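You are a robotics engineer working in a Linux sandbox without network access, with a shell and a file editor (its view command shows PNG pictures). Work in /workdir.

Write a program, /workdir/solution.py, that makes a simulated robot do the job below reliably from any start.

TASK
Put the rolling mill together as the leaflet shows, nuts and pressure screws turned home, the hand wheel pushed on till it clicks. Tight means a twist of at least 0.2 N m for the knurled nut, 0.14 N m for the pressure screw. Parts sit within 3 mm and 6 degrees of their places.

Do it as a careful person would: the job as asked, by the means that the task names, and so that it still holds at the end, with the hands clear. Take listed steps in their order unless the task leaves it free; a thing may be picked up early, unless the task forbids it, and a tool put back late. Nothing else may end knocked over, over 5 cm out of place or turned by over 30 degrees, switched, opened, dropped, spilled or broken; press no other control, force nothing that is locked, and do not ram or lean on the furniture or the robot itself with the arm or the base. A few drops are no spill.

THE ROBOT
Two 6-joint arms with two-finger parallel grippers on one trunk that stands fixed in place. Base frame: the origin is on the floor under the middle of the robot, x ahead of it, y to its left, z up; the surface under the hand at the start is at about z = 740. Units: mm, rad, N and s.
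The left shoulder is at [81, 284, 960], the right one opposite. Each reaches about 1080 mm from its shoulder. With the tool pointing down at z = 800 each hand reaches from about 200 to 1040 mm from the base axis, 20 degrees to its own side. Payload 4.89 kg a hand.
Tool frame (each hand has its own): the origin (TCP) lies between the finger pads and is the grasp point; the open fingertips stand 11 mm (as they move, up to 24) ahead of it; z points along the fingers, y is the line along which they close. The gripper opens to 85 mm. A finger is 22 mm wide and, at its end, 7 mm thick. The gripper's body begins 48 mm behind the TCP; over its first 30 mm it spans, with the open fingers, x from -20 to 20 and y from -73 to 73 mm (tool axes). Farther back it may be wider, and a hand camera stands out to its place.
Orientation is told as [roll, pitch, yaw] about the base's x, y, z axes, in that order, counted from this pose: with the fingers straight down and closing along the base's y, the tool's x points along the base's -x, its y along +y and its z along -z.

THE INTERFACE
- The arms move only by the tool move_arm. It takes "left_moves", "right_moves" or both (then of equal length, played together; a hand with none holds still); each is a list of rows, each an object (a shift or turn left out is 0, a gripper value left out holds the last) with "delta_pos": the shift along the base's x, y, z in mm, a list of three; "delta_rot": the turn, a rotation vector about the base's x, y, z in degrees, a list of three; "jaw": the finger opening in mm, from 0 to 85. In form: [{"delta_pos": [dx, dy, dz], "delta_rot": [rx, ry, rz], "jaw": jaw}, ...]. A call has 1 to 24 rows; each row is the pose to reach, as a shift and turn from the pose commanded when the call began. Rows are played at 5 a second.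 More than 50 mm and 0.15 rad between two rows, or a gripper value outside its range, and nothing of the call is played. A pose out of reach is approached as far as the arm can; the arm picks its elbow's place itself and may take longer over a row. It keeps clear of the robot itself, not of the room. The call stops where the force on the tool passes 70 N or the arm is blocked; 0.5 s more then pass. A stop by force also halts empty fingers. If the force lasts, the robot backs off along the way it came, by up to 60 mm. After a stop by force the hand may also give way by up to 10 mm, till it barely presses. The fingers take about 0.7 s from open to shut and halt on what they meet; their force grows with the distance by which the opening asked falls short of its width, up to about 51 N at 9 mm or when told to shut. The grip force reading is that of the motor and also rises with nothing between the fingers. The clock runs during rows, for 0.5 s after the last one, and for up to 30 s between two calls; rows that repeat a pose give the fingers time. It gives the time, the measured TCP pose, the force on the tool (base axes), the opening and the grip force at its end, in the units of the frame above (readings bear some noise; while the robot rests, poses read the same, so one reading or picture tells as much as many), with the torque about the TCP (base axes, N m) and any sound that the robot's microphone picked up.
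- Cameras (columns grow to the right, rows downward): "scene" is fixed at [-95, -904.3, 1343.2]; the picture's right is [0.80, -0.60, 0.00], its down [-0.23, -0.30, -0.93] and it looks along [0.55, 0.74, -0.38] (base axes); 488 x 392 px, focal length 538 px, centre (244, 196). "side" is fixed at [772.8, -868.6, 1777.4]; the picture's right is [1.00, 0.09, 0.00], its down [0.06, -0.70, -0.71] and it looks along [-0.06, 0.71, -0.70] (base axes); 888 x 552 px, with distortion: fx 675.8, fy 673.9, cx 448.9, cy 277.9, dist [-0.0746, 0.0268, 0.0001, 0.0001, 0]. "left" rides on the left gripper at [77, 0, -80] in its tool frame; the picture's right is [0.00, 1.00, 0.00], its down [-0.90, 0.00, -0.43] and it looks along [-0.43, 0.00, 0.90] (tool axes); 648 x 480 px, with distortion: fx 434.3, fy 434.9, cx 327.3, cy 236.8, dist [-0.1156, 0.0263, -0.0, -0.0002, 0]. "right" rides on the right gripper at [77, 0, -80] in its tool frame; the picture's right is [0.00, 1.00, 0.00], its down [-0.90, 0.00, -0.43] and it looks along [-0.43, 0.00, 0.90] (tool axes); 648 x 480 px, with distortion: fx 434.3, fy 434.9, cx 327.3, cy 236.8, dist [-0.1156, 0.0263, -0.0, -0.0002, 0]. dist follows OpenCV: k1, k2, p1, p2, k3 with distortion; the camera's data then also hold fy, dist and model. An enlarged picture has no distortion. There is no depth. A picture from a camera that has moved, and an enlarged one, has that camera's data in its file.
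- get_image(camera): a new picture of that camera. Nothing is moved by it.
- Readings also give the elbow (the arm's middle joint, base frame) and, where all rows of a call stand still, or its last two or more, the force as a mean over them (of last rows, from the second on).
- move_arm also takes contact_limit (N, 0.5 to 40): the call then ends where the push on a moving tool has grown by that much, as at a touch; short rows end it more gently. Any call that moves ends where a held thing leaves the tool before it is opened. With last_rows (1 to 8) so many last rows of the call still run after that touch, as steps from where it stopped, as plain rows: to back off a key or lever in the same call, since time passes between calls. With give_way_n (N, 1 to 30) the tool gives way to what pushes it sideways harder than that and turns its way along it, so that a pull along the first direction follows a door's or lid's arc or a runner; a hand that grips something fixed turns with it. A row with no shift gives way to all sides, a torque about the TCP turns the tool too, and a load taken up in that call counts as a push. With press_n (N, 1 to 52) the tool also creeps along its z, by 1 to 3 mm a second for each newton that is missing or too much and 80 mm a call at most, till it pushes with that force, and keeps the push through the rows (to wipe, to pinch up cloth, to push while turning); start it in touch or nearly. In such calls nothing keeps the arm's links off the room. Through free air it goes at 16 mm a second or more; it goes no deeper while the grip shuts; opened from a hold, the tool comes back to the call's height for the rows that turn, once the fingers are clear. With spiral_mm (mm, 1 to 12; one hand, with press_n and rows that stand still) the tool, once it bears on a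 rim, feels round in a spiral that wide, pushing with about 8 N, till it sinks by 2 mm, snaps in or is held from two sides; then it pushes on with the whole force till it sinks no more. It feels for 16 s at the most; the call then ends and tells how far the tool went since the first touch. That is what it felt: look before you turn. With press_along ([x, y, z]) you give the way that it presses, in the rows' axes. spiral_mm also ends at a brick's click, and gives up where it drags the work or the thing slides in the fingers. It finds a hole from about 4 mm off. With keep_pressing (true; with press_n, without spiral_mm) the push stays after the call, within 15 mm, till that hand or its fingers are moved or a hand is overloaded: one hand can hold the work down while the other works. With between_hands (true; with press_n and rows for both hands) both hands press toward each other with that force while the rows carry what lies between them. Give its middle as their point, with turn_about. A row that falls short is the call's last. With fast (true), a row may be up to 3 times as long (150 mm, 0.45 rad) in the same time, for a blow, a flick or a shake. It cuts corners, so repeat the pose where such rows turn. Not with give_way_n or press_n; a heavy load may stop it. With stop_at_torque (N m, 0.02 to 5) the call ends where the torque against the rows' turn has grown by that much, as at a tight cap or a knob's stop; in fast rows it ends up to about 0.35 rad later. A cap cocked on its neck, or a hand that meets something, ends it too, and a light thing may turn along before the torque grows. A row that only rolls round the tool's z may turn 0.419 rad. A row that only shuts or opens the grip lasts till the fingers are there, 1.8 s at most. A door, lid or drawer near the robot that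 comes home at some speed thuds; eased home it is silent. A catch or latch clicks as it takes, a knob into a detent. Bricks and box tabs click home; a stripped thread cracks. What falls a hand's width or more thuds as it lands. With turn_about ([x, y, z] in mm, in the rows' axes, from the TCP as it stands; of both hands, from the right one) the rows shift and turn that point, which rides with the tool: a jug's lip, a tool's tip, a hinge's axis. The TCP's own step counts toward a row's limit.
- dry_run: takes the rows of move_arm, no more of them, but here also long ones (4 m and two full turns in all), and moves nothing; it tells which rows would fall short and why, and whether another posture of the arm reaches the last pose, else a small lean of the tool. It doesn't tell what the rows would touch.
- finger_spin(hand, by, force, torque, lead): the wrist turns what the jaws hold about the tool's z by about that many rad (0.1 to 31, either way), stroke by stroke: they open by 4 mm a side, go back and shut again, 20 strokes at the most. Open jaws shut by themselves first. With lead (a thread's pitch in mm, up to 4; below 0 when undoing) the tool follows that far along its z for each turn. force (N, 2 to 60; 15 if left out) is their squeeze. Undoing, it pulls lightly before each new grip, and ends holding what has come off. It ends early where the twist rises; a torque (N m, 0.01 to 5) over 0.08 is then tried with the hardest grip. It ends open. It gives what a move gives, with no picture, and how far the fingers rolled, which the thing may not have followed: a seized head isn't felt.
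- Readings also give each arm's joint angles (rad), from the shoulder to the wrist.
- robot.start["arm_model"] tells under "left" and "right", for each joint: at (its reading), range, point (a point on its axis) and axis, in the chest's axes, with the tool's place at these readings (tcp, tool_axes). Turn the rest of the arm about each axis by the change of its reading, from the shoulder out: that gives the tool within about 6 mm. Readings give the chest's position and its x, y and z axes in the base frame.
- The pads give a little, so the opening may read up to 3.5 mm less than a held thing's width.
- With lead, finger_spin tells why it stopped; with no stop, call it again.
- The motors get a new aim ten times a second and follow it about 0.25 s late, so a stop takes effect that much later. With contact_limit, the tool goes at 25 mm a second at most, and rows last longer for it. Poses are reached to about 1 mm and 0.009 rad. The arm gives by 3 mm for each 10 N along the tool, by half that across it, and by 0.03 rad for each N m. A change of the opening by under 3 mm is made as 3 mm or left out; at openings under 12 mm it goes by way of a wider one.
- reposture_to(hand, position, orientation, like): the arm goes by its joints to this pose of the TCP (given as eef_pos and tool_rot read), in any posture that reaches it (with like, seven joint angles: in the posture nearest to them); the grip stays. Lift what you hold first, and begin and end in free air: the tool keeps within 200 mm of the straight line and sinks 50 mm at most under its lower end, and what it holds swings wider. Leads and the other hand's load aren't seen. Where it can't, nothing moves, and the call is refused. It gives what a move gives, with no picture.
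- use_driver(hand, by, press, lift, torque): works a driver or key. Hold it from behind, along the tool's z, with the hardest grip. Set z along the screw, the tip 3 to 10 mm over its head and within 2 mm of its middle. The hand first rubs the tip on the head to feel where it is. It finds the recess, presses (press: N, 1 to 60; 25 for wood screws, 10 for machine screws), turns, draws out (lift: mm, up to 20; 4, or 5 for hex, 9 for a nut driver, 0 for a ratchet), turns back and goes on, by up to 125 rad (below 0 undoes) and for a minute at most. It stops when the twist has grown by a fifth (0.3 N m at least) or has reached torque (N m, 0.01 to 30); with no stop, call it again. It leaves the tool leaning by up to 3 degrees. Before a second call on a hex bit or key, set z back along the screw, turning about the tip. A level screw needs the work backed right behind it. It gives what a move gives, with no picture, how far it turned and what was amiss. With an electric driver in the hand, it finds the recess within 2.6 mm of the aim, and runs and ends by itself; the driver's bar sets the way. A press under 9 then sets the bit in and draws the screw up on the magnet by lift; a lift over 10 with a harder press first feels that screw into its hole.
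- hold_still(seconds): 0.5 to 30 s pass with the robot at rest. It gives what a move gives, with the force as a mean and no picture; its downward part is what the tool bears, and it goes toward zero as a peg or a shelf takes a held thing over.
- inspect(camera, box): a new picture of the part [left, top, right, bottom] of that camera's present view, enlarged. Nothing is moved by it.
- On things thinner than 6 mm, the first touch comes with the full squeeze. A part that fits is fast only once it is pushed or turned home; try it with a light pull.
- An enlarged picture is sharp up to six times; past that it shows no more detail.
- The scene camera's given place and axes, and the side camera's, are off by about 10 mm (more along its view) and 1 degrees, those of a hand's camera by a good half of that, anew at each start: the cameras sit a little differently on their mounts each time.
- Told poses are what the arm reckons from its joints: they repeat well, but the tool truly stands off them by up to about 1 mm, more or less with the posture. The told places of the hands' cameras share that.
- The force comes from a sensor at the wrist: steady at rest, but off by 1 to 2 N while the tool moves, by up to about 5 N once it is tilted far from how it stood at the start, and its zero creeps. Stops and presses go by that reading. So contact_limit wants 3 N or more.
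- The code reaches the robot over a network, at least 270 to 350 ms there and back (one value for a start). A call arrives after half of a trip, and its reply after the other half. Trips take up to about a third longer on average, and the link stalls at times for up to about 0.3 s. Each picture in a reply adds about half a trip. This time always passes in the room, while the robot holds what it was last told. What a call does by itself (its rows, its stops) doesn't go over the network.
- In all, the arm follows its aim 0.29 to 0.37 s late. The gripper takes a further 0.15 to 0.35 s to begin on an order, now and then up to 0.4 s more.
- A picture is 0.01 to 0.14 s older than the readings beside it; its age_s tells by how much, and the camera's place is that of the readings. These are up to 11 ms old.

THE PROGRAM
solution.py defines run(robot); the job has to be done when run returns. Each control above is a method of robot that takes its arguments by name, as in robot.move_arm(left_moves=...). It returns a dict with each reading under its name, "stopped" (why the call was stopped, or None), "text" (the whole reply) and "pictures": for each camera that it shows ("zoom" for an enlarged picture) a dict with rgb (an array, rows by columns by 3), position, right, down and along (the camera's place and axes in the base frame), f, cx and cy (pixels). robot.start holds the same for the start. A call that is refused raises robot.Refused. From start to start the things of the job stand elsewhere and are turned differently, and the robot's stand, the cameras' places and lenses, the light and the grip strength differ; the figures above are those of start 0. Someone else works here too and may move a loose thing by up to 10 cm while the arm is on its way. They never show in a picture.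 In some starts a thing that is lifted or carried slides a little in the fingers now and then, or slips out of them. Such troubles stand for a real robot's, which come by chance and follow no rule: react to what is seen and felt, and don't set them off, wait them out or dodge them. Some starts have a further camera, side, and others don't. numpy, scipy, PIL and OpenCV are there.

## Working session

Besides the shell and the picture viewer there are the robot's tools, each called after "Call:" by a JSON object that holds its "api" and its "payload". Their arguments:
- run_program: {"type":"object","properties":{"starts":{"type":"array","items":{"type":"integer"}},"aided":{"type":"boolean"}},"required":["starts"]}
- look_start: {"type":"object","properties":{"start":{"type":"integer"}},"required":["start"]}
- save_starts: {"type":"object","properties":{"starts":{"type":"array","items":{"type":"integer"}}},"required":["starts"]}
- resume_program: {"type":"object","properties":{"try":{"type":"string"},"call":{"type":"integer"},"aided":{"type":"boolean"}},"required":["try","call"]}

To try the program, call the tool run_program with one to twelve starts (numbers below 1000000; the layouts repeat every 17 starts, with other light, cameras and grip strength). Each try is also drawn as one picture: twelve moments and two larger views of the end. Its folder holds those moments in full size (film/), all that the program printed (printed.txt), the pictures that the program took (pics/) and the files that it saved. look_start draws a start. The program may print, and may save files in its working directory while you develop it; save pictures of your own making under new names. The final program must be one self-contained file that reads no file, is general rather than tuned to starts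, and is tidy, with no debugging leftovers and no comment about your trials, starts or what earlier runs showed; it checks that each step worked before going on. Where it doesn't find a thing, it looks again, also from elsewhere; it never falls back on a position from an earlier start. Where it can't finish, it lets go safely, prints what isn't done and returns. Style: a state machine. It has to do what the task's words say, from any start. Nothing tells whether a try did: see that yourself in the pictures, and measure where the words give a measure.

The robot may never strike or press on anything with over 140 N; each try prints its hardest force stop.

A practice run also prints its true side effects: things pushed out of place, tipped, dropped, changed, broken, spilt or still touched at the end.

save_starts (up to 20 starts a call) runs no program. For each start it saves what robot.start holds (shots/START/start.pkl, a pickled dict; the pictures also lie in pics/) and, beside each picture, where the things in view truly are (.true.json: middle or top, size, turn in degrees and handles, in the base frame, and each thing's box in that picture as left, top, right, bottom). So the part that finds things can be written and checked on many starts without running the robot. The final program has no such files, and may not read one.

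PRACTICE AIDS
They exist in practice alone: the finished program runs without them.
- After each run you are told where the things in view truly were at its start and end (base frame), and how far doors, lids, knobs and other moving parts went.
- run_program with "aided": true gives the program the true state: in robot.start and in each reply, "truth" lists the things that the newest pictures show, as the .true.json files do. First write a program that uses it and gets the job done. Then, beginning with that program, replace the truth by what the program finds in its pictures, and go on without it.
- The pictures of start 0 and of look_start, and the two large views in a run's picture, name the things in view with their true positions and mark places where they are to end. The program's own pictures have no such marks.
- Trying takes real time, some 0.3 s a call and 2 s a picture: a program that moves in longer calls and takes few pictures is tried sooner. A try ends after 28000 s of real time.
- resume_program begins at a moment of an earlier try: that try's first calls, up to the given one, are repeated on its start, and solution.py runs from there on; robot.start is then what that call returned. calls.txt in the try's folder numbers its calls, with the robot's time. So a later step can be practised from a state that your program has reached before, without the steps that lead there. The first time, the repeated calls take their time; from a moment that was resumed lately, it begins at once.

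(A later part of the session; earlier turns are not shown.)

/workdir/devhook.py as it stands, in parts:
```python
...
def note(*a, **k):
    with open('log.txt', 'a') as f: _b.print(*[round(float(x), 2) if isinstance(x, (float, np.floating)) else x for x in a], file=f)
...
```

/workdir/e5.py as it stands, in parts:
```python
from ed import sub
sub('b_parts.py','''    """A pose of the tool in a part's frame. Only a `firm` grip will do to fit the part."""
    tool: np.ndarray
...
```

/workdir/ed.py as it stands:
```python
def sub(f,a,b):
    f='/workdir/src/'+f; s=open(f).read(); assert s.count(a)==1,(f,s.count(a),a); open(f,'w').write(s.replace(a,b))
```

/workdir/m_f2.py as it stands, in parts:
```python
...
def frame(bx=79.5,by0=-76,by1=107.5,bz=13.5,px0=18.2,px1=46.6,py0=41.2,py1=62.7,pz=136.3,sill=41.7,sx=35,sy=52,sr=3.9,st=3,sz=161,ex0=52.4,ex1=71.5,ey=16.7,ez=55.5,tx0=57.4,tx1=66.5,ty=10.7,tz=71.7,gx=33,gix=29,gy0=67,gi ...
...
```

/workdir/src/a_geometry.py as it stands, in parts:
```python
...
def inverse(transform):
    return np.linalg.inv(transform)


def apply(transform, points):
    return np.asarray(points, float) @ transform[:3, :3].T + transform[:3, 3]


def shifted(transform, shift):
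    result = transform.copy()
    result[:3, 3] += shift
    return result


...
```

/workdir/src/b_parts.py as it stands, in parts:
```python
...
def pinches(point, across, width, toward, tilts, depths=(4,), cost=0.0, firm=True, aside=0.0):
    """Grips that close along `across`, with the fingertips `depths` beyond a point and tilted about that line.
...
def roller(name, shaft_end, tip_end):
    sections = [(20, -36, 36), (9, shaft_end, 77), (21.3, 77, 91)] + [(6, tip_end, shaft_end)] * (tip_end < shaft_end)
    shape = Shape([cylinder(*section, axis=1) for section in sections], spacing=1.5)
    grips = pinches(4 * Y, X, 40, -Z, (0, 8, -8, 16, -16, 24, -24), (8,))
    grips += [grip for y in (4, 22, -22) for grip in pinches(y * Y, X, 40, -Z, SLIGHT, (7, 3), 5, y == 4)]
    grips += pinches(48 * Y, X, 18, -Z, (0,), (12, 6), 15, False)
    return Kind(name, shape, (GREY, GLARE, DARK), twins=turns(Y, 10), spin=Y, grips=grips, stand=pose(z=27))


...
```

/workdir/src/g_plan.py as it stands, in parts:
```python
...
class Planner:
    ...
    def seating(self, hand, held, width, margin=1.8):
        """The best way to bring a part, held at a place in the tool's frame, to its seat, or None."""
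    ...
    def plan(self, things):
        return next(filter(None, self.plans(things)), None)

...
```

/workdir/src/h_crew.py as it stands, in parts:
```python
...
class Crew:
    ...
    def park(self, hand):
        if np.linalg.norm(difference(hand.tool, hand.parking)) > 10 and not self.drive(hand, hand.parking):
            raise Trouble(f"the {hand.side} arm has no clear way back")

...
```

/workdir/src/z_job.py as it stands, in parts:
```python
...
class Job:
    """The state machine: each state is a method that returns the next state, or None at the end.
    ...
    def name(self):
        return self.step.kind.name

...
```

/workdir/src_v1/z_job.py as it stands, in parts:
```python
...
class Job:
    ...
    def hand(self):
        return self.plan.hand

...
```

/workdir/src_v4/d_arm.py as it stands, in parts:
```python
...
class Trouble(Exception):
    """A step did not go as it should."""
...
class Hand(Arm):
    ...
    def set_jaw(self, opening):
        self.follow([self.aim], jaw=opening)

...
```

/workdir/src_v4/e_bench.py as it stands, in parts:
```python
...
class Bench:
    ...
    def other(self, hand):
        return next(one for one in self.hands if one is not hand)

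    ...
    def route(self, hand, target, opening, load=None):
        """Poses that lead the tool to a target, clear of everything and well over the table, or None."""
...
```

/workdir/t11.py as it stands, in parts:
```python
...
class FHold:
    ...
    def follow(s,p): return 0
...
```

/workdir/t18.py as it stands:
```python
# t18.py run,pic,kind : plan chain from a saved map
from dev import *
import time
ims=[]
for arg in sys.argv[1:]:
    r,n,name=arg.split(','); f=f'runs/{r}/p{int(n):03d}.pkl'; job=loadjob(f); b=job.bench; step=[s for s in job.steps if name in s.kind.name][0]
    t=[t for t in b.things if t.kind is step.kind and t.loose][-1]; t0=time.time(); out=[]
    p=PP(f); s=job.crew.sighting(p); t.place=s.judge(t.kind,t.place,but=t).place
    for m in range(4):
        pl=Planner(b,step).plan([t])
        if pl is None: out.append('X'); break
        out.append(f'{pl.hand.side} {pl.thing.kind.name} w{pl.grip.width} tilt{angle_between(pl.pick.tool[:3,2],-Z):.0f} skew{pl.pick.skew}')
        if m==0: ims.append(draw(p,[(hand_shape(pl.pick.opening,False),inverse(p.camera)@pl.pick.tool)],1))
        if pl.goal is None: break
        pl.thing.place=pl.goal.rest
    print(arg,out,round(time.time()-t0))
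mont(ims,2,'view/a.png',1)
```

View /workdir/view/a.png

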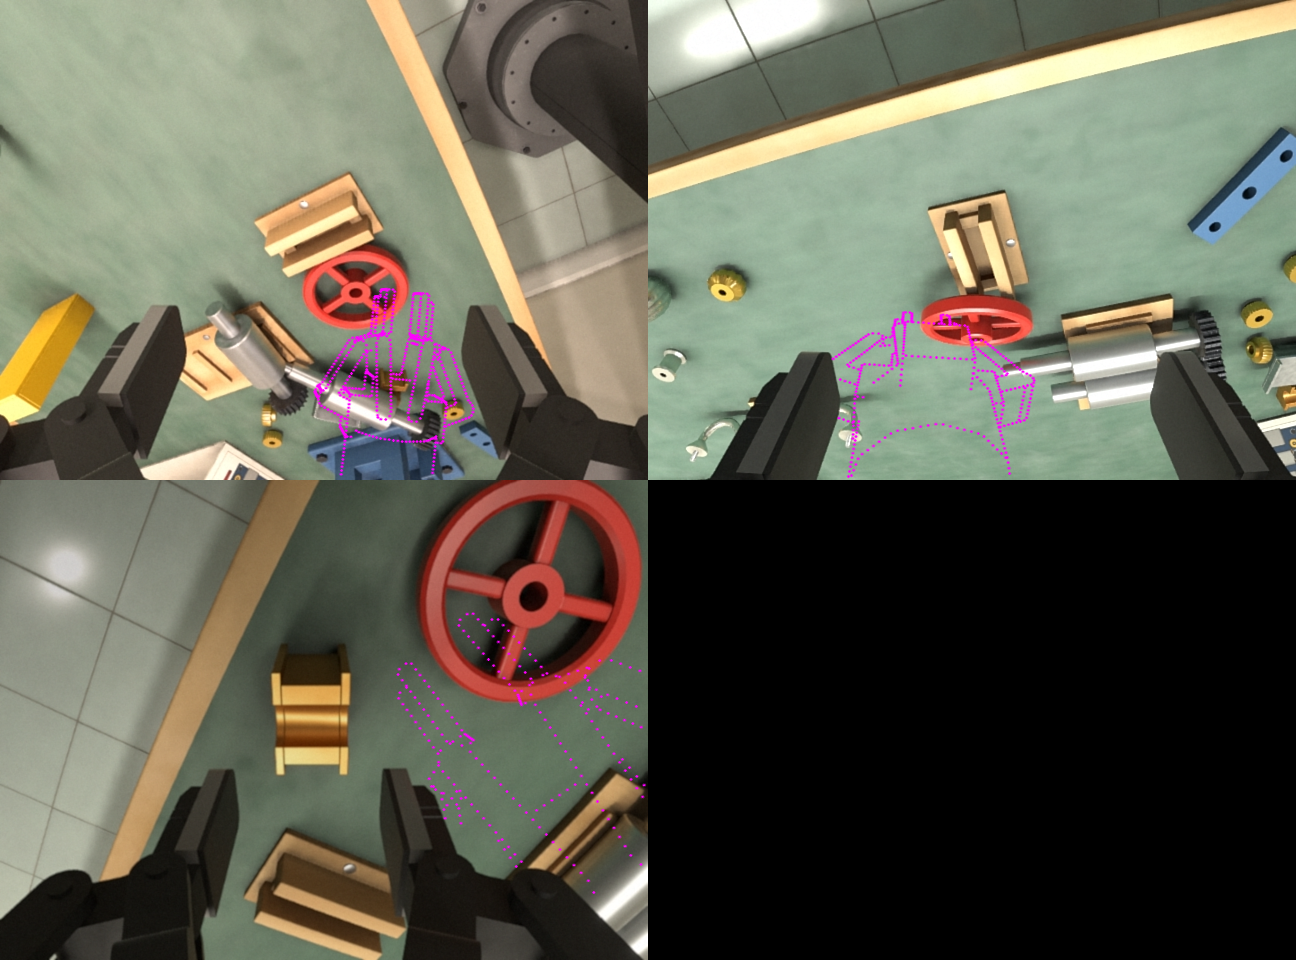

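```bash
cd /workdir; python3 - <<'EOF'
from ed import sub
sub('b_parts.py','''    grips += pinches(48 * Y, X, 18, -Z, (0,), (12, 6), 15, False)
''','''    grips += [grip for y in (50, 56) for grip in pinches(y * Y, X, 18, -Z, (0,), (12, 6), y / 3, False)]
''')
EOF
cat > x_slip.py <<'EOF'
# practice only: let parts go on their way, and go on with the real job
_rng = np.random.default_rng(int(_time.time()))
_dropped = Counter(); CHANCE = 0.35; TIMES = 1
_carry0 = Job.carry
def _carry(self):
    step = self.step
    if _dropped[step] >= TIMES: return _carry0(self)
    _dropped[step] += 1
    if _rng.random() > CHANCE and not step.clicks: return _carry0(self)
    self.seating = self.planner.seating(self.hand, self.hold.place, self.plan.grip.width, 0.7)
    if self.seating is not None and (_rng.random() < 0.7 or step.clicks):
        self.crew.park(self.bench.other(self.hand))
        path = self.bench.route(self.hand, shifted(self.seating.tool, -(step.entry + 10) * self.way), self.hand.opening, self.hold)
        if path: self.hand.follow(path[:int(_rng.integers(2, max(3, min(10, len(path) - 2))))])
    at = self.hand.tool @ self.hold.place
    note('DROP', f'{self.name[:8]}@{apply(inverse(self.bench.frame.place), apply(at, step.kind.shape.centre)).round()}'); _b.print('drop', self.name[:6], end='; ')
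    self.hand.set_jaw(self.hold.width + 12); self.hand.follow([self.hand.aim] * 3, jaw=0)
    raise Trouble('dropped')
_carry.__name__ = 'carry'
Job.carry = _carry
def print(*a):
    note('!!', *a)
    if 'dropped' not in a[0]: _b.print(a[0][9:60] if a[0].startswith('Setback') else a[0][:60], end='; ')
EOF
export OMP_NUM_THREADS=1 OPENBLAS_NUM_THREADS=1; python3 t18.py 030_start9,97,short;  ls runs/026_start2/state19* runs/026_start15/state19*; python3 build.py x_slip.py runs/026_start2/state19*.pkl
```

```text
030_start9,97,short ['right short roller w18 tilt2 skew0', 'right short roller w40 tilt0 skew0'] 18
runs/026_start15/state19_448.pkl
runs/026_start2/state19_446.pkl
resume at call 446
2467 lines
```

```bash
cd /workdir && ls && wc -l src/*.py && cat build.py && cat devhook.py && cat x_slip.py && ls runs | tail -20
```

```text
build.py
dev.py
devhook.py
drops.py
e1.py
e2.py
e3.py
e4.py
e5.py
ed.py
exlib.py
kin0.py
leaf.py
leaflets.pkl
m_cal.py
m_f2.py
m_frame.py
m_joint.py
m_parts.py
m_w.py
mont.py
mounts0.pkl
mounts1.pkl
mounts2.pkl
o1.txt
o2.txt
pics
runs
sheet.py
shots
show.py
show2.py
solution.py
src
src_v1
src_v2
src_v3
src_v4
start0
stats.py
t1.py
t10.py
t11.py
t12.py
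t13.py
t14.py
t15.py
t16.py
t17.py
t18.py
t2.py
t3.py
t4.py
t5.py
t6.py
t7.py
t8.py
t9.py
tr.py
tri.py
view
x_drop.py
x_dry.py
x_room.py
x_room2.py
x_slip.py
x_wheel.py
   218 src/a_geometry.py
   335 src/b_parts.py
   186 src/c_vision.py
   174 src/d_arm.py
   200 src/e_bench.py
   336 src/f_search.py
   278 src/g_plan.py
   180 src/h_crew.py
   453 src/z_job.py
  2360 total
import glob,sys,pickle,base64,zlib,re
s=''.join(open(f).read() for f in sorted(glob.glob('/workdir/src/*.py')))
if 'final' in sys.argv: s=re.sub(r'(?m)^ *note\(.*\n','',s)
else: s+=open('/workdir/devhook.py').read()
for a in sys.argv[1:]:
    if a.endswith('.py'): s+='\n'+open(a).read()
    elif a.endswith('.pkl'):
        s+='\nRESUME = '+repr(base64.b64encode(zlib.compress(open(a,'rb').read())).decode())+'\n'; print('resume at call',pickle.load(open(a,'rb'))['calls'])
    elif '=' in a: s+='\n'+a+'\n'
open('/workdir/solution.py','w').write(s)
compile(s,'solution.py','exec'); print(len(s.splitlines()),'lines')


# ---- development only
import pickle as _pk, time as _time, builtins as _b, base64 as _b64, zlib as _zl, traceback as _tb
np.set_printoptions(precision=2, suppress=True, linewidth=200)
_count = itertools.count()
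_calls = [0]; _clock = [0.0]
RESUME = None; STOP_AT = 99; EXTRA = None; STEPS = None; HOOK = None
def note(*a, **k):
    with open('log.txt', 'a') as f: _b.print(*[round(float(x), 2) if isinstance(x, (float, np.floating)) else x for x in a], file=f)
def print(*a):
    note('!!', *a); _b.print(*[str(x)[:110] for x in a])
_picture = Hand.picture
def _saving(self, data):
    n = next(_count)
    d = dict(data, rgb=cv2.imencode('.png', np.asarray(data['rgb']))[1], side=self.side, told=TOLD_MOUNT, mount=self.mount, opening=self.opening,
             state=_dump(_job[0]) if _job and _job[0].bench else None)
    _pk.dump(d, open(f'p{n:03d}.pkl', 'wb'))
    note(f'  [p{n:03d} {self.side}]')
    return _picture(self, data)
Hand.picture = _saving
_job = []
class _Robot:
    def __init__(self, robot): self._r = robot; self.start = robot.start; self.Refused = robot.Refused
    def __getattr__(self, name):
        def call(**k):
            _calls[0] += 1
            try: r = getattr(self._r, name)(**k)
            except self.Refused as e: note(f'  #{_calls[0]} {name} REFUSED {e}'); raise
            if name not in ('get_image', 'inspect', 'dry_run'):
                side = k.get('hand') or ('left' if 'left_moves' in k else 'right'); rows = k.get(side + '_moves', ())
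                o = ' '.join(f'{a[:7]}={np.round(b, 2)}' for a, b in k.items() if 'moves' not in a and a != 'hand')
                jaw = [round(x['jaw']) for x in rows if 'jaw' in x]; _clock[0] = r.get('clock', 0)
                snd = [l for l in r['text'].splitlines() if any(w in l.lower() for w in ('sound', 'heard', 'click', 'thud', 'crack', 'leant', 'hardest'))]
                note(f"  #{_calls[0]} t={_clock[0]:.0f} {name[:4]} {side[0]}{len(rows)} {jaw or ''}{o} -> {np.array(r[side+'_eef_pos'])} F{np.array(r[side+'_ft_force'])} w{r[side+'_grip_width']} g{r[side+'_gripper_force']}",
                      ('STOP ' + r['stopped'][:90]) if r['stopped'] else '', *snd)
                if name != 'move_arm' or 'spiral_mm' in k: note('     TEXT', ' | '.join(l for l in r['text'].splitlines() if not l.startswith(('left', 'right', 'chest', 'clock'))), 'torque', r[side + '_wrist_torque'])
            return r
        return call
_KINDS = {k.name: k for k in [FRAME, LEAFLET, *HOLDERS, *PARTS]}
def _dump(job):
    th = job.bench.things; L = _LEAF[0]
    return dict(things=[(t.kind.name, t.place, t.loose, t.score) for t in th], done=[(L.index(s), th.index(t)) for s, t in job.done.items() if t in th], calls=_calls[0],
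                held=job.hold and job.plan and (job.plan.thing.kind.name, job.hold.place), step=job.step and L.index(job.step),
                mounts=[((h.bias, h.looks), h.mount, h.aim) for h in job.hands], start=_START[0])
_START = [None]; _LEAF = [None]
_advance = Job.advance
def _logged(self, state):
    if state.__name__ == 'next_step':
        _pk.dump(_dump(self), open(f'state{len(self.done):02d}_{_calls[0]}.pkl', 'wb'))
        if len(self.done) >= STOP_AT: return None
    else: note(f'== {state.__name__} step {len(self.done)} {self.name if self.step else ""} cpu {_time.process_time():.0f}')
    if HOOK: HOOK(self, state)
    new = _advance(self, state)
    if new and new.__name__ == 'approach':
        p = self.plan; note('plan', p.hand.side, p.thing.kind.name, p.thing.centre, 'tilt', angle_between(p.pick.tool[:3, 2], -Z), 'skew', p.pick.skew, 'w', p.grip.width, 'goal', p.goal and p.goal.rest[:3, 3])
    return new
Job.advance = _logged
_real_run = run
_init = Job.__init__
def _init2(self, robot):
    _init(self, robot); _job.append(self); _LEAF[0] = self.steps
    if STEPS: self.steps = [self.steps[i] for i in STEPS] + [s for i, s in enumerate(self.steps) if i not in STEPS]
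Job.__init__ = _init2
def run(robot):
    try: _dev_run(_Robot(robot))
    except Exception: note(_tb.format_exc()); raise
def _dev_run(robot):
    if RESUME is None:
        s = robot.start; _START[0] = {'arm_model': s['arm_model'], 'chest position': s['chest position']}
        return _real_run(robot)
    d = _pk.loads(_zl.decompress(_b64.b64decode(RESUME))); _START[0] = d['start']; _calls[0] = d['calls']
    now = robot._r.hold_still(seconds=0.5); _calls[0] += 1
    robot.start = {**now, **d['start']}
    job = Job(robot)
    for h, (told, mount, aim) in zip(job.hands, d['mounts']): (h.bias, h.looks), h.mount, h.aim = told, mount, aim; h.read(now)
    things = [Thing(_KINDS[n], p, l, s) for n, p, l, s in d['things']]
    job.bench = Bench(things[0].place, job.hands); job.bench.frame, job.bench.leaflet = things[:2]; job.bench.things = things
    job.crew = Crew(job.hands, job.bench); job.done = {_LEAF[0][s]: things[i] for s, i in d['done']}
    if EXTRA: return EXTRA(job)
    job.run(job.next_step)
# practice only: let parts go on their way, and go on with the real job
_rng = np.random.default_rng(int(_time.time()))
_dropped = Counter(); CHANCE = 0.35; TIMES = 1
_carry0 = Job.carry
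def _carry(self):
    step = self.step
    if _dropped[step] >= TIMES: return _carry0(self)
    _dropped[step] += 1
    if _rng.random() > CHANCE and not step.clicks: return _carry0(self)
    self.seating = self.planner.seating(self.hand, self.hold.place, self.plan.grip.width, 0.7)
    if self.seating is not None and (_rng.random() < 0.7 or step.clicks):
        self.crew.park(self.bench.other(self.hand))
        path = self.bench.route(self.hand, shifted(self.seating.tool, -(step.entry + 10) * self.way), self.hand.opening, self.hold)
        if path: self.hand.follow(path[:int(_rng.integers(2, max(3, min(10, len(path) - 2))))])
    at = self.hand.tool @ self.hold.place
    note('DROP', f'{self.name[:8]}@{apply(inverse(self.bench.frame.place), apply(at, step.kind.shape.centre)).round()}'); _b.print('drop', self.name[:6], end='; ')
    self.hand.set_jaw(self.hold.width + 12); self.hand.follow([self.hand.aim] * 3, jaw=0)
    raise Trouble('dropped')
_carry.__name__ = 'carry'
Job.carry = _carry
def print(*a):
    note('!!', *a)
    if 'dropped' not in a[0]: _b.print(a[0][9:60] if a[0].startswith('Setback') else a[0][:60], end='; ')
024_start21
025_start21
026_start12
026_start13
026_start15
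026_start2
026_start35
026_start38
026_start43
026_start6
026_start7
026_start8
027_start8
028_start8
029_start14
029_start3
029_start5
030_start14
030_start3
030_start9
```

```bash
cd /workdir && cat src/z_job.py
```

```text
# ---------------------------------------------------------------- the job

TABLE_HEIGHT = 740.0
# The push, in newtons, that ends a careful move.
TOUCH = 5.0
# How often a state may come round for one part.
PATIENCE = 15


class Job:
    """The state machine: each state is a method that returns the next state, or None at the end.

    locate_frame > calibrate_cameras > survey, then for each step of the leaflet
    choose > approach > grasp > carry > align > insert > (screw_home) > release > verify, and at last review > finish.
    A part that can't be fitted as it lies goes from grasp to put_down and back to choose.
    verify calls for push_home or regrip where a part is not home yet. Any Trouble leads to recover.
    """

    def __init__(self, robot):
        self.robot = robot
        self.hands = [Hand(robot, side) for side in ("left", "right")]
        self.hand = self.hands[1]
        self.steps = leaflet()
        self.done = {}
        self.visits = Counter()
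        self.bench = self.crew = self.step = self.planner = self.plan = self.hold = self.seating = None
        # The step's part is in the mill or right before it; that part on the map; its thread has come tight.
        self.at_mill, self.fitting, self.tight = False, None, False
        # Where something was last lost, what else looked odd, and how often the bench was searched for it.
        self.leads, self.odd, self.rounds = [], [], 0
        # Where the step's parts did not show from close by.
        self.doubted = []

    def run(self, state):
        while state:
            state = self.advance(state)

    def advance(self, state):
        self.visits[state] += 1
        if self.visits[state] > PATIENCE:
            return self.give_up
        try:
            return state()
        except (Trouble, self.robot.Refused) as trouble:
            print(f"Setback: {trouble}")
            return self.recover

    @property
    def name(self):
        return self.step.kind.name

    @property
    def way(self):
        return self.bench.frame.place[:3, :3] @ self.step.way

    @property
    def fastened(self):
        if self.step.clicks:
            return any(hand.clicked for hand in self.hands)
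        return self.tight or not self.step.thread

    def at_hand(self):
        """The loose parts that would do for the step."""
        return [thing for thing in self.bench.things if thing.loose and thing.kind is self.step.kind]

    def lacking(self):
        """The kinds of which fewer are known than the job has."""
        known = [thing.kind for thing in self.bench.things]
        wanted = [*HOLDERS, *(step.kind for step in self.steps)]
        return [kind for kind in [*HOLDERS, *PARTS] if known.count(kind) < wanted.count(kind)]

    def loose_kinds(self):
        """What may turn up on the table."""
        lacking = self.lacking()
        packed = [kind for holder in HOLDERS if holder in lacking for kind, _ in holder.contents]
        to_do = [step.kind for step in self.steps if step not in self.done]
        return [kind for kind in [*HOLDERS, *PARTS]
                if kind not in packed and (kind in lacking or kind in to_do and kind.stand is None)]

    def forget(self, thing):
        if thing in self.bench.things:
            self.bench.things.remove(thing)

    # -- getting to know the bench

    def spot_frame(self):
        """Roughly where the frame stands, as the hands see it while they turn on the spot."""
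        homes = [hand.aim for hand in self.hands]
        for yaw in (60, -60, 0):
            spot = blue_patch([hand.look() for hand in self.hands], TABLE_HEIGHT)
            if spot is not None:
                return spot
            for hand, home in zip(self.hands, homes):
                hand.glide(moved(home, (0, 0, 0, 0, 0, yaw)))
        raise Trouble("the frame is not in sight")

    def locate_frame(self):
        spot = self.spot_frame()
        self.bench = Bench(pose(*spot), self.hands)
        self.crew = Crew(self.hands, self.bench)
        for bearing_angle in (30, 0, 60):
            picture = self.crew.view(self.hands[1], spot + 60 * Z, 450, 64, bearing_angle, but=[self.bench.frame])
            seen = picture and blue_patch([picture], TABLE_HEIGHT)
            if seen is not None:
                spot = seen
                places = [shifted(turned, spot) for turned in lying_poses(FRAME, pose())]
                frame = find_large(Sighting(picture, TABLE_HEIGHT), FRAME, places, grid(X, Y, 54, 3))
                note("frame", frame.place[:3, 3], heading(frame.place), frame.score)
                self.bench.frame.place = pose(*frame.place[:2, 3], TABLE_HEIGHT, yaw=heading(frame.place))
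                if frame.score > 0.3:
                    return self.calibrate_cameras
        raise Trouble("the frame can't be made out")

    def calibrate_cameras(self):
        frame, swing = self.bench.frame, 9 * self.visits[self.recover]
        for hand in self.hands[::-1]:
            views = []
            for jaw, elevation, bearing_angle in ((85, 50, 0), (55, 62, 65), (28, 78, 0), (45, 62, -65)):
                picture = self.crew.view(hand, frame.centre - 25 * Z, 330, elevation, bearing_angle + swing, jaw, [frame])
                if picture:
                    views.append((picture, hand.opening))
            if len(views) < 3:
                raise Trouble(f"the {hand.side} camera has too few views of the frame")
            mount, place, support = calibrate(hand, views, frame.place)
            note("calibrated", hand.side, place[:3, 3], heading(place), support)
            if support < 0.45:
                raise Trouble(f"the {hand.side} camera's views of the frame don't agree")
            hand.mount, frame.place = mount, place
        return self.survey

    def look_over(self, spot, elevation=64, bearing_angle=0, upright=True):
        picture = self.crew.glance(np.r_[spot[:2], self.bench.level + 10], 340, elevation, bearing_angle)
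        return self.crew.refresh(picture, self.loose_kinds(), upright) if picture else []

    def survey(self):
        self.crew.place_leaflet()
        odd = [spot for point in apply(self.bench.frame.place, SURVEY) for spot in self.look_over(point)]
        note("lacking", [kind.name for kind in self.lacking()], np.round(odd).tolist())
        for spot, bearing_angle in itertools.product(odd[:6], (35, -35)):
            if self.lacking():
                self.look_over(spot, 70, bearing_angle)
        return self.next_step

    # -- one part after the other

    def next_step(self):
        self.step = next((step for step in self.steps if step not in self.done), None)
        self.plan, self.at_mill, self.fitting, self.tight, self.doubted = None, False, None, False, []
        self.visits = Counter({self.review: self.visits[self.review]})
        if self.step is None:
            return self.review
        self.planner = Planner(self.bench, self.step)
        return self.choose

    def choose(self):
        things = [self.fitting] if self.fitting else self.at_hand()
        if not things:
            return self.search if self.visits[self.rummage] < 5 else self.give_up
        self.planner = Planner(self.bench, self.step, 2.0 * max(0, self.visits[self.recover] - 1))
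        self.plan = self.planner.plan(things)
        if self.plan is None:
            raise Trouble(f"no way is found to take the {self.name}")
        self.hand = self.plan.hand
        return self.approach

    def approach(self):
        """Stand off from the part and see where it lies now. What a search has confirmed need not show from here."""
        hand, thing, _, pick, _ = self.plan
        self.crew.travel(hand, pick.tool @ pose(z=-STAND_OFF), pick.opening)
        sighting = self.crew.sighting(hand.look())
        seen = sighting.locate(thing.kind, thing.place, thing)
        if (other := sighting.reconsider(thing, seen, self.loose_kinds())) is not seen:
            thing.kind, thing.place, thing.score = other.kind, other.place, other.score
            return self.choose
        tool = seen.place @ inverse(thing.place) @ pick.tool
        note("seen", seen.score, difference(pick.tool, tool))
        if seen.score < 0.35:
            if any(np.linalg.norm(thing.centre - spot) < 8 for spot in self.doubted):
                return self.grasp
            self.doubted.append(thing.centre)
            raise Trouble(f"the {thing.kind.name} is not seen where it was")
        thing.place = seen.place
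        self.plan = self.plan._replace(pick=pick._replace(tool=tool))
        return self.grasp if np.linalg.norm(difference(pick.tool, tool)) < 7 else self.choose

    def grasp(self):
        hand, thing, grip, pick, goal = self.plan
        if hand.glide(pick.tool, 10, contact_limit=TOUCH):
            raise Trouble(f"the fingers met something over the {thing.kind.name}")
        hand.set_jaw(0)
        if not grip.width - 4.5 < hand.opening < max(grip.width + 4, pick.opening - 10):
            raise Trouble(f"the fingers missed the {thing.kind.name}")
        thing.place = pick.tool @ inverse(grip.tool)
        yaws = np.linspace(0, -pick.skew, abs(pick.skew) // 7 + 1)
        self.forget(thing)
        self.hold = Hold(hand, self.bench, thing.kind.shape, [thing.turned(yaw) for yaw in yaws])
        thing.place = hand.tool @ self.hold.place
        self.at_mill, self.fitting = False, None
        if hand.glide(raised(hand.aim, 40), 15):
            raise Trouble(f"the {thing.kind.name} did not come up")
        return self.carry if goal is None else self.put_down

    def put_down(self):
        hand, thing, grip, _, goal = self.plan
        self.crew.travel(hand, raised(goal.release @ inverse(self.hold.place), 40), load=self.hold)
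        self.hold.follow(hand.look())
        tool = goal.release @ inverse(self.hold.place)
        hand.glide(raised(tool, 25), 10, contact_limit=TOUCH)
        hand.glide(raised(tool, -3), 5, contact_limit=TOUCH)
        if not self.hold.lasts or hand.tool[2, 3] > tool[2, 3] + 6:
            raise Trouble(f"the {thing.kind.name} did not reach the table")
        hand.set_jaw(max(grip.width, self.hold.width) + LET_GO)
        self.hold, thing.place = None, goal.rest
        self.bench.things.append(thing)
        hand.glide(hand.aim @ pose(z=-STAND_OFF))
        return self.choose

    def carry(self):
        self.seating = self.planner.seating(self.hand, self.hold.place, self.plan.grip.width, 0.7)
        if self.seating is None:
            raise Trouble(f"the {self.name} can't be fitted as it is held")
        self.crew.travel(self.hand, shifted(self.seating.tool, -(self.step.entry + 10) * self.way), load=self.hold)
        self.at_mill = True
        return self.align

    def line_up(self, back, tolerance):
        """Bring the part on the line to its seat, as the camera sees both. Returns False if that needs a new plan."""
        for _ in range(3):
            picture = self.hand.look()
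            if self.hold.follow(picture) > 2.5:
                return False
            part = picture.tool @ self.hold.place
            frame = self.crew.frame_in(picture, (self.hold.shape, part))
            seat = pose(*apply(frame, self.step.seat[:3, 3]), yaw=heading(frame)) @ self.seating.turn
            self.seating = self.seating._replace(tool=seat @ inverse(self.hold.place))
            error = difference(part, shifted(seat, -back * self.way))
            note("error", error)
            if self.hand.joints(shifted(self.seating.tool, -(self.step.entry + 7) * self.way)) is None:
                return False
            if np.linalg.norm(np.cross(error[:3], self.way)) < tolerance and np.linalg.norm(error[3:]) < 1:
                break
            self.draw_near(back)
        return True

    def draw_near(self, back):
        if self.hand.glide(shifted(self.seating.tool, -back * self.way), 10, contact_limit=TOUCH):
            raise Trouble(f"the {self.name} was stopped before its seat")

    def align(self):
        if not self.line_up(self.step.entry + 10, 1.5):
            return self.withdraw
        self.draw_near(self.step.rim + 5)
        return self.insert if self.line_up(self.step.rim + 5, 0.6) else self.withdraw

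    def short_of_seat(self):
        return difference(self.hand.tool, self.seating.tool)[:3] @ self.way

    def slide_in(self):
        """Move the part along its way till it meets something. Returns whether it has found its guide."""
        self.hand.glide(shifted(self.seating.tool, (-self.seating.drop or 2) * self.way), 5, contact_limit=TOUCH + 2)
        note("short", self.short_of_seat())
        if not self.hold.lasts:
            raise Trouble(f"the {self.name} left the fingers")
        return self.short_of_seat() < self.step.guided

    def insert(self):
        for hand in self.hands:
            hand.clicked = False
        if not self.slide_in():
            self.hand.press(self.way, [12], spiral_mm=4)
            self.seating = self.seating._replace(tool=shifted(self.hand.aim, self.short_of_seat() * self.way))
            if not self.slide_in():
                raise Trouble(f"the {self.name} does not go in")
        part = self.hold.place
        centred = angle_between(part[:3, 2], -Z) < 3 and np.linalg.norm(part[:2, 3]) < 1.5
        return self.screw_home if self.step.thread and centred else self.release

    def screw_home(self):
        self.hold = None
        self.tight = any(self.hand.spin(31, self.step.thread) for _ in range(5))
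        note("short", self.short_of_seat())
        if self.tight and self.short_of_seat() > 3:
            self.tight = False
            self.hand.spin(-7, self.step.thread)
        return self.release

    def release(self):
        self.hand.set_jaw(self.plan.grip.width + 8)
        self.hold = None
        if self.hand.glide(self.step.leaving(self.hand.aim)):
            raise Trouble(f"the hand was stopped as it left the {self.name}")
        return self.verify

    def verify(self):
        """See how the part sits, and choose what is still to be done to it."""
        self.forget(self.fitting)
        short = self.crew.find_in_seat(self.step, self.hand)
        if short is None:
            self.at_mill, self.fitting, self.tight = False, None, False
            raise Trouble(f"the {self.name} is not in its seat")
        home = short < HOME and self.fastened
        place = shifted(self.bench.frame.place @ self.step.seat, -(0 if home else short) * self.way)
        self.fitting = Thing(self.step.kind, place, loose=False)
        self.bench.things.append(self.fitting)
        if home:
            self.done[self.step] = self.fitting
            return self.next_step
        if self.step.thread:
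            return self.regrip
        return self.push_home if self.visits[self.push_home] < 3 and self.planner.push(self.fitting) else self.choose

    def regrip(self):
        """Take a threaded part that stands on its thread from straight above."""
        turning = self.planner.turning()
        if turning is None:
            raise Trouble(f"no hand can turn the {self.name}")
        self.hand, grip, self.seating = turning
        self.plan = Plan(self.hand, self.fitting, grip, None, None)
        short = difference(self.fitting.place, self.bench.frame.place @ self.step.seat)[:3] @ self.way
        self.crew.travel(self.hand, raised(self.seating.tool, self.step.entry + 10), grip.width + 8)
        frame = self.crew.frame_in(self.hand.look(), (self.step.kind.shape, self.fitting.place))
        error = apply(frame, self.step.seat[:3, 3]) - apply(self.bench.frame.place, self.step.seat[:3, 3])
        self.seating = self.seating._replace(tool=shifted(self.seating.tool, error))
        self.draw_near(short)
        return self.screw_home

    def push_home(self):
        """Push the part into its seat with the fingertips."""
        self.hand, push = self.planner.push(self.fitting)
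        self.crew.travel(self.hand, push.tool @ pose(z=-30), 13)
        if self.hand.glide(push.tool, 10, contact_limit=TOUCH):
            raise Trouble(f"the fingers met something before the {self.name}")
        self.hand.glide(shifted(push.tool, 12 * self.way), 4, contact_limit=TOUCH)
        self.hand.press(self.way, (20, 35, 44, 52) if self.step.clicks else (15,))
        self.hand.glide(push.tool, 10)
        self.hand.glide(push.tool @ pose(z=-30))
        return self.verify

    # -- when something goes wrong

    def recover(self):
        if self.hold and self.hold.lasts:
            return self.withdraw if self.at_mill else self.put_back
        self.let_go()
        if self.step is None:
            return self.finish if self.done else self.locate_frame
        if self.at_mill:
            return self.verify
        if self.plan:
            self.forget(self.plan.thing)
        return self.search

    def let_go(self):
        """Open fingers that pinch something, and lift any hand that is close to things."""
        self.hold = None
        for hand in self.hands:
            if hand.opening > 3 and hand.squeeze > 15:
                hand.set_jaw(hand.opening + 10)
            if self.bench and self.bench.room(hand, hand.angles, max(hand.opening, 0)) < 25:
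                hand.glide(raised(hand.aim, 60), 10, contact_limit=2 * TOUCH)

    def withdraw(self):
        """Back the part out, to set it in anew or, where that keeps failing, to take it anew."""
        if self.hand.glide(shifted(self.hand.aim, min(0, self.short_of_seat() - self.step.entry - 10) * self.way), 10):
            raise Trouble(f"the {self.name} did not come out")
        self.at_mill = False
        return self.carry if self.visits[self.withdraw] % 3 else self.put_back

    def put_back(self):
        hand, thing, grip, *_ = self.plan
        goal = self.planner.put_aside(hand, thing, grip) if self.visits[self.put_back] % 2 else None
        self.plan = self.plan._replace(goal=goal or Goal(0, thing.place, thing.place))
        return self.put_down

    def search(self):
        """Look for what is lost: first where it was and under the hand, then all over the bench, each time from another side."""
        if self.plan:
            self.leads = [np.r_[point[:2], self.bench.level] for point in (self.hand.tool[:3, 3], self.plan.thing.centre)]
            self.plan, self.rounds = None, 0
        elevation, bearing_angle = ((64, 0), (54, 60), (54, -60))[self.rounds % 3]
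        self.rounds, self.odd = self.rounds + 1, []
        for spot in [*self.leads[::-1], *apply(self.bench.frame.place, SURVEY)]:
            self.odd += self.look_over(spot, elevation, bearing_angle, upright=False)
            note("lacking", [kind.name for kind in self.lacking()], np.round(self.odd).tolist())
            if not self.lacking():
                break
        return self.rummage if self.step.kind in self.lacking() else self.choose

    def rummage(self):
        """Look for a part that does not lie flat on the table: in its seat, under the hand and at the odd spots."""
        kind, seen = self.step.kind, []
        seat = apply(self.bench.frame.place, self.step.seat[:3, 3] * (1, 1, 0))
        near = any(np.linalg.norm(lead - seat) < 100 for lead in self.leads)
        if near and self.crew.find_in_seat(self.step, self.hand) is not None:
            self.at_mill = True
            return self.verify
        self.crew.place_leaflet()
        self.odd.sort(key=lambda spot: min((np.linalg.norm(spot - lead) for lead in self.leads), default=0))
        for spot in [*self.leads, *self.odd]:
            if len(seen) < 6 and all(np.linalg.norm(spot - other) > 50 for other in seen):
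                seen.append(spot)
                pictures = list(itertools.islice(self.crew.examine(kind, pose(*spot) @ kind.rests[0], self.hand), 3))
                thing = len(pictures) > 1 and find_leaning([self.crew.sighting(one) for one in pictures], kind, spot)
                note("rummage", spot, thing and (thing.score, thing.centre, thing.place[2, :3]))
                if thing:
                    self.bench.things.append(thing)
                    break
        return self.choose

    # -- the end

    def review(self):
        """Look once more at the last parts, which nothing holds down."""
        for step in self.steps[-4:-1]:
            self.forget(self.done[step])
            short = self.crew.find_in_seat(step, self.hand)
            if short is None or short > HOME:
                del self.done[step]
                self.next_step()
                self.at_mill = True
                return self.verify
            self.bench.things.append(self.done[step])
        return self.finish

    def give_up(self):
        """Set down what is held, as safely as that can still be done."""
        self.visits.clear()
        if self.hold and self.hold.lasts:
            with contextlib.suppress(Trouble, self.robot.Refused):
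                if self.at_mill:
                    self.withdraw()
                self.put_back()()
        with contextlib.suppress(self.robot.Refused):
            if self.hold and self.hold.lasts:
                height = self.bench.height(self.hold.shape, self.hand.tool @ self.hold.place)
                self.hand.glide(raised(self.hand.aim, -height - 3), 5, contact_limit=TOUCH)
            self.let_go()
        return self.finish

    def finish(self):
        for hand in self.hands if self.crew else ():
            with contextlib.suppress(Trouble, self.robot.Refused):
                self.crew.park(hand)
        left = [step.kind.name for step in self.steps if step not in self.done]
        print("Not done: " + ", ".join(left) if left else "The rolling mill is put together.")
        return None


def run(robot):
    job = Job(robot)
    job.run(job.locate_frame)
```

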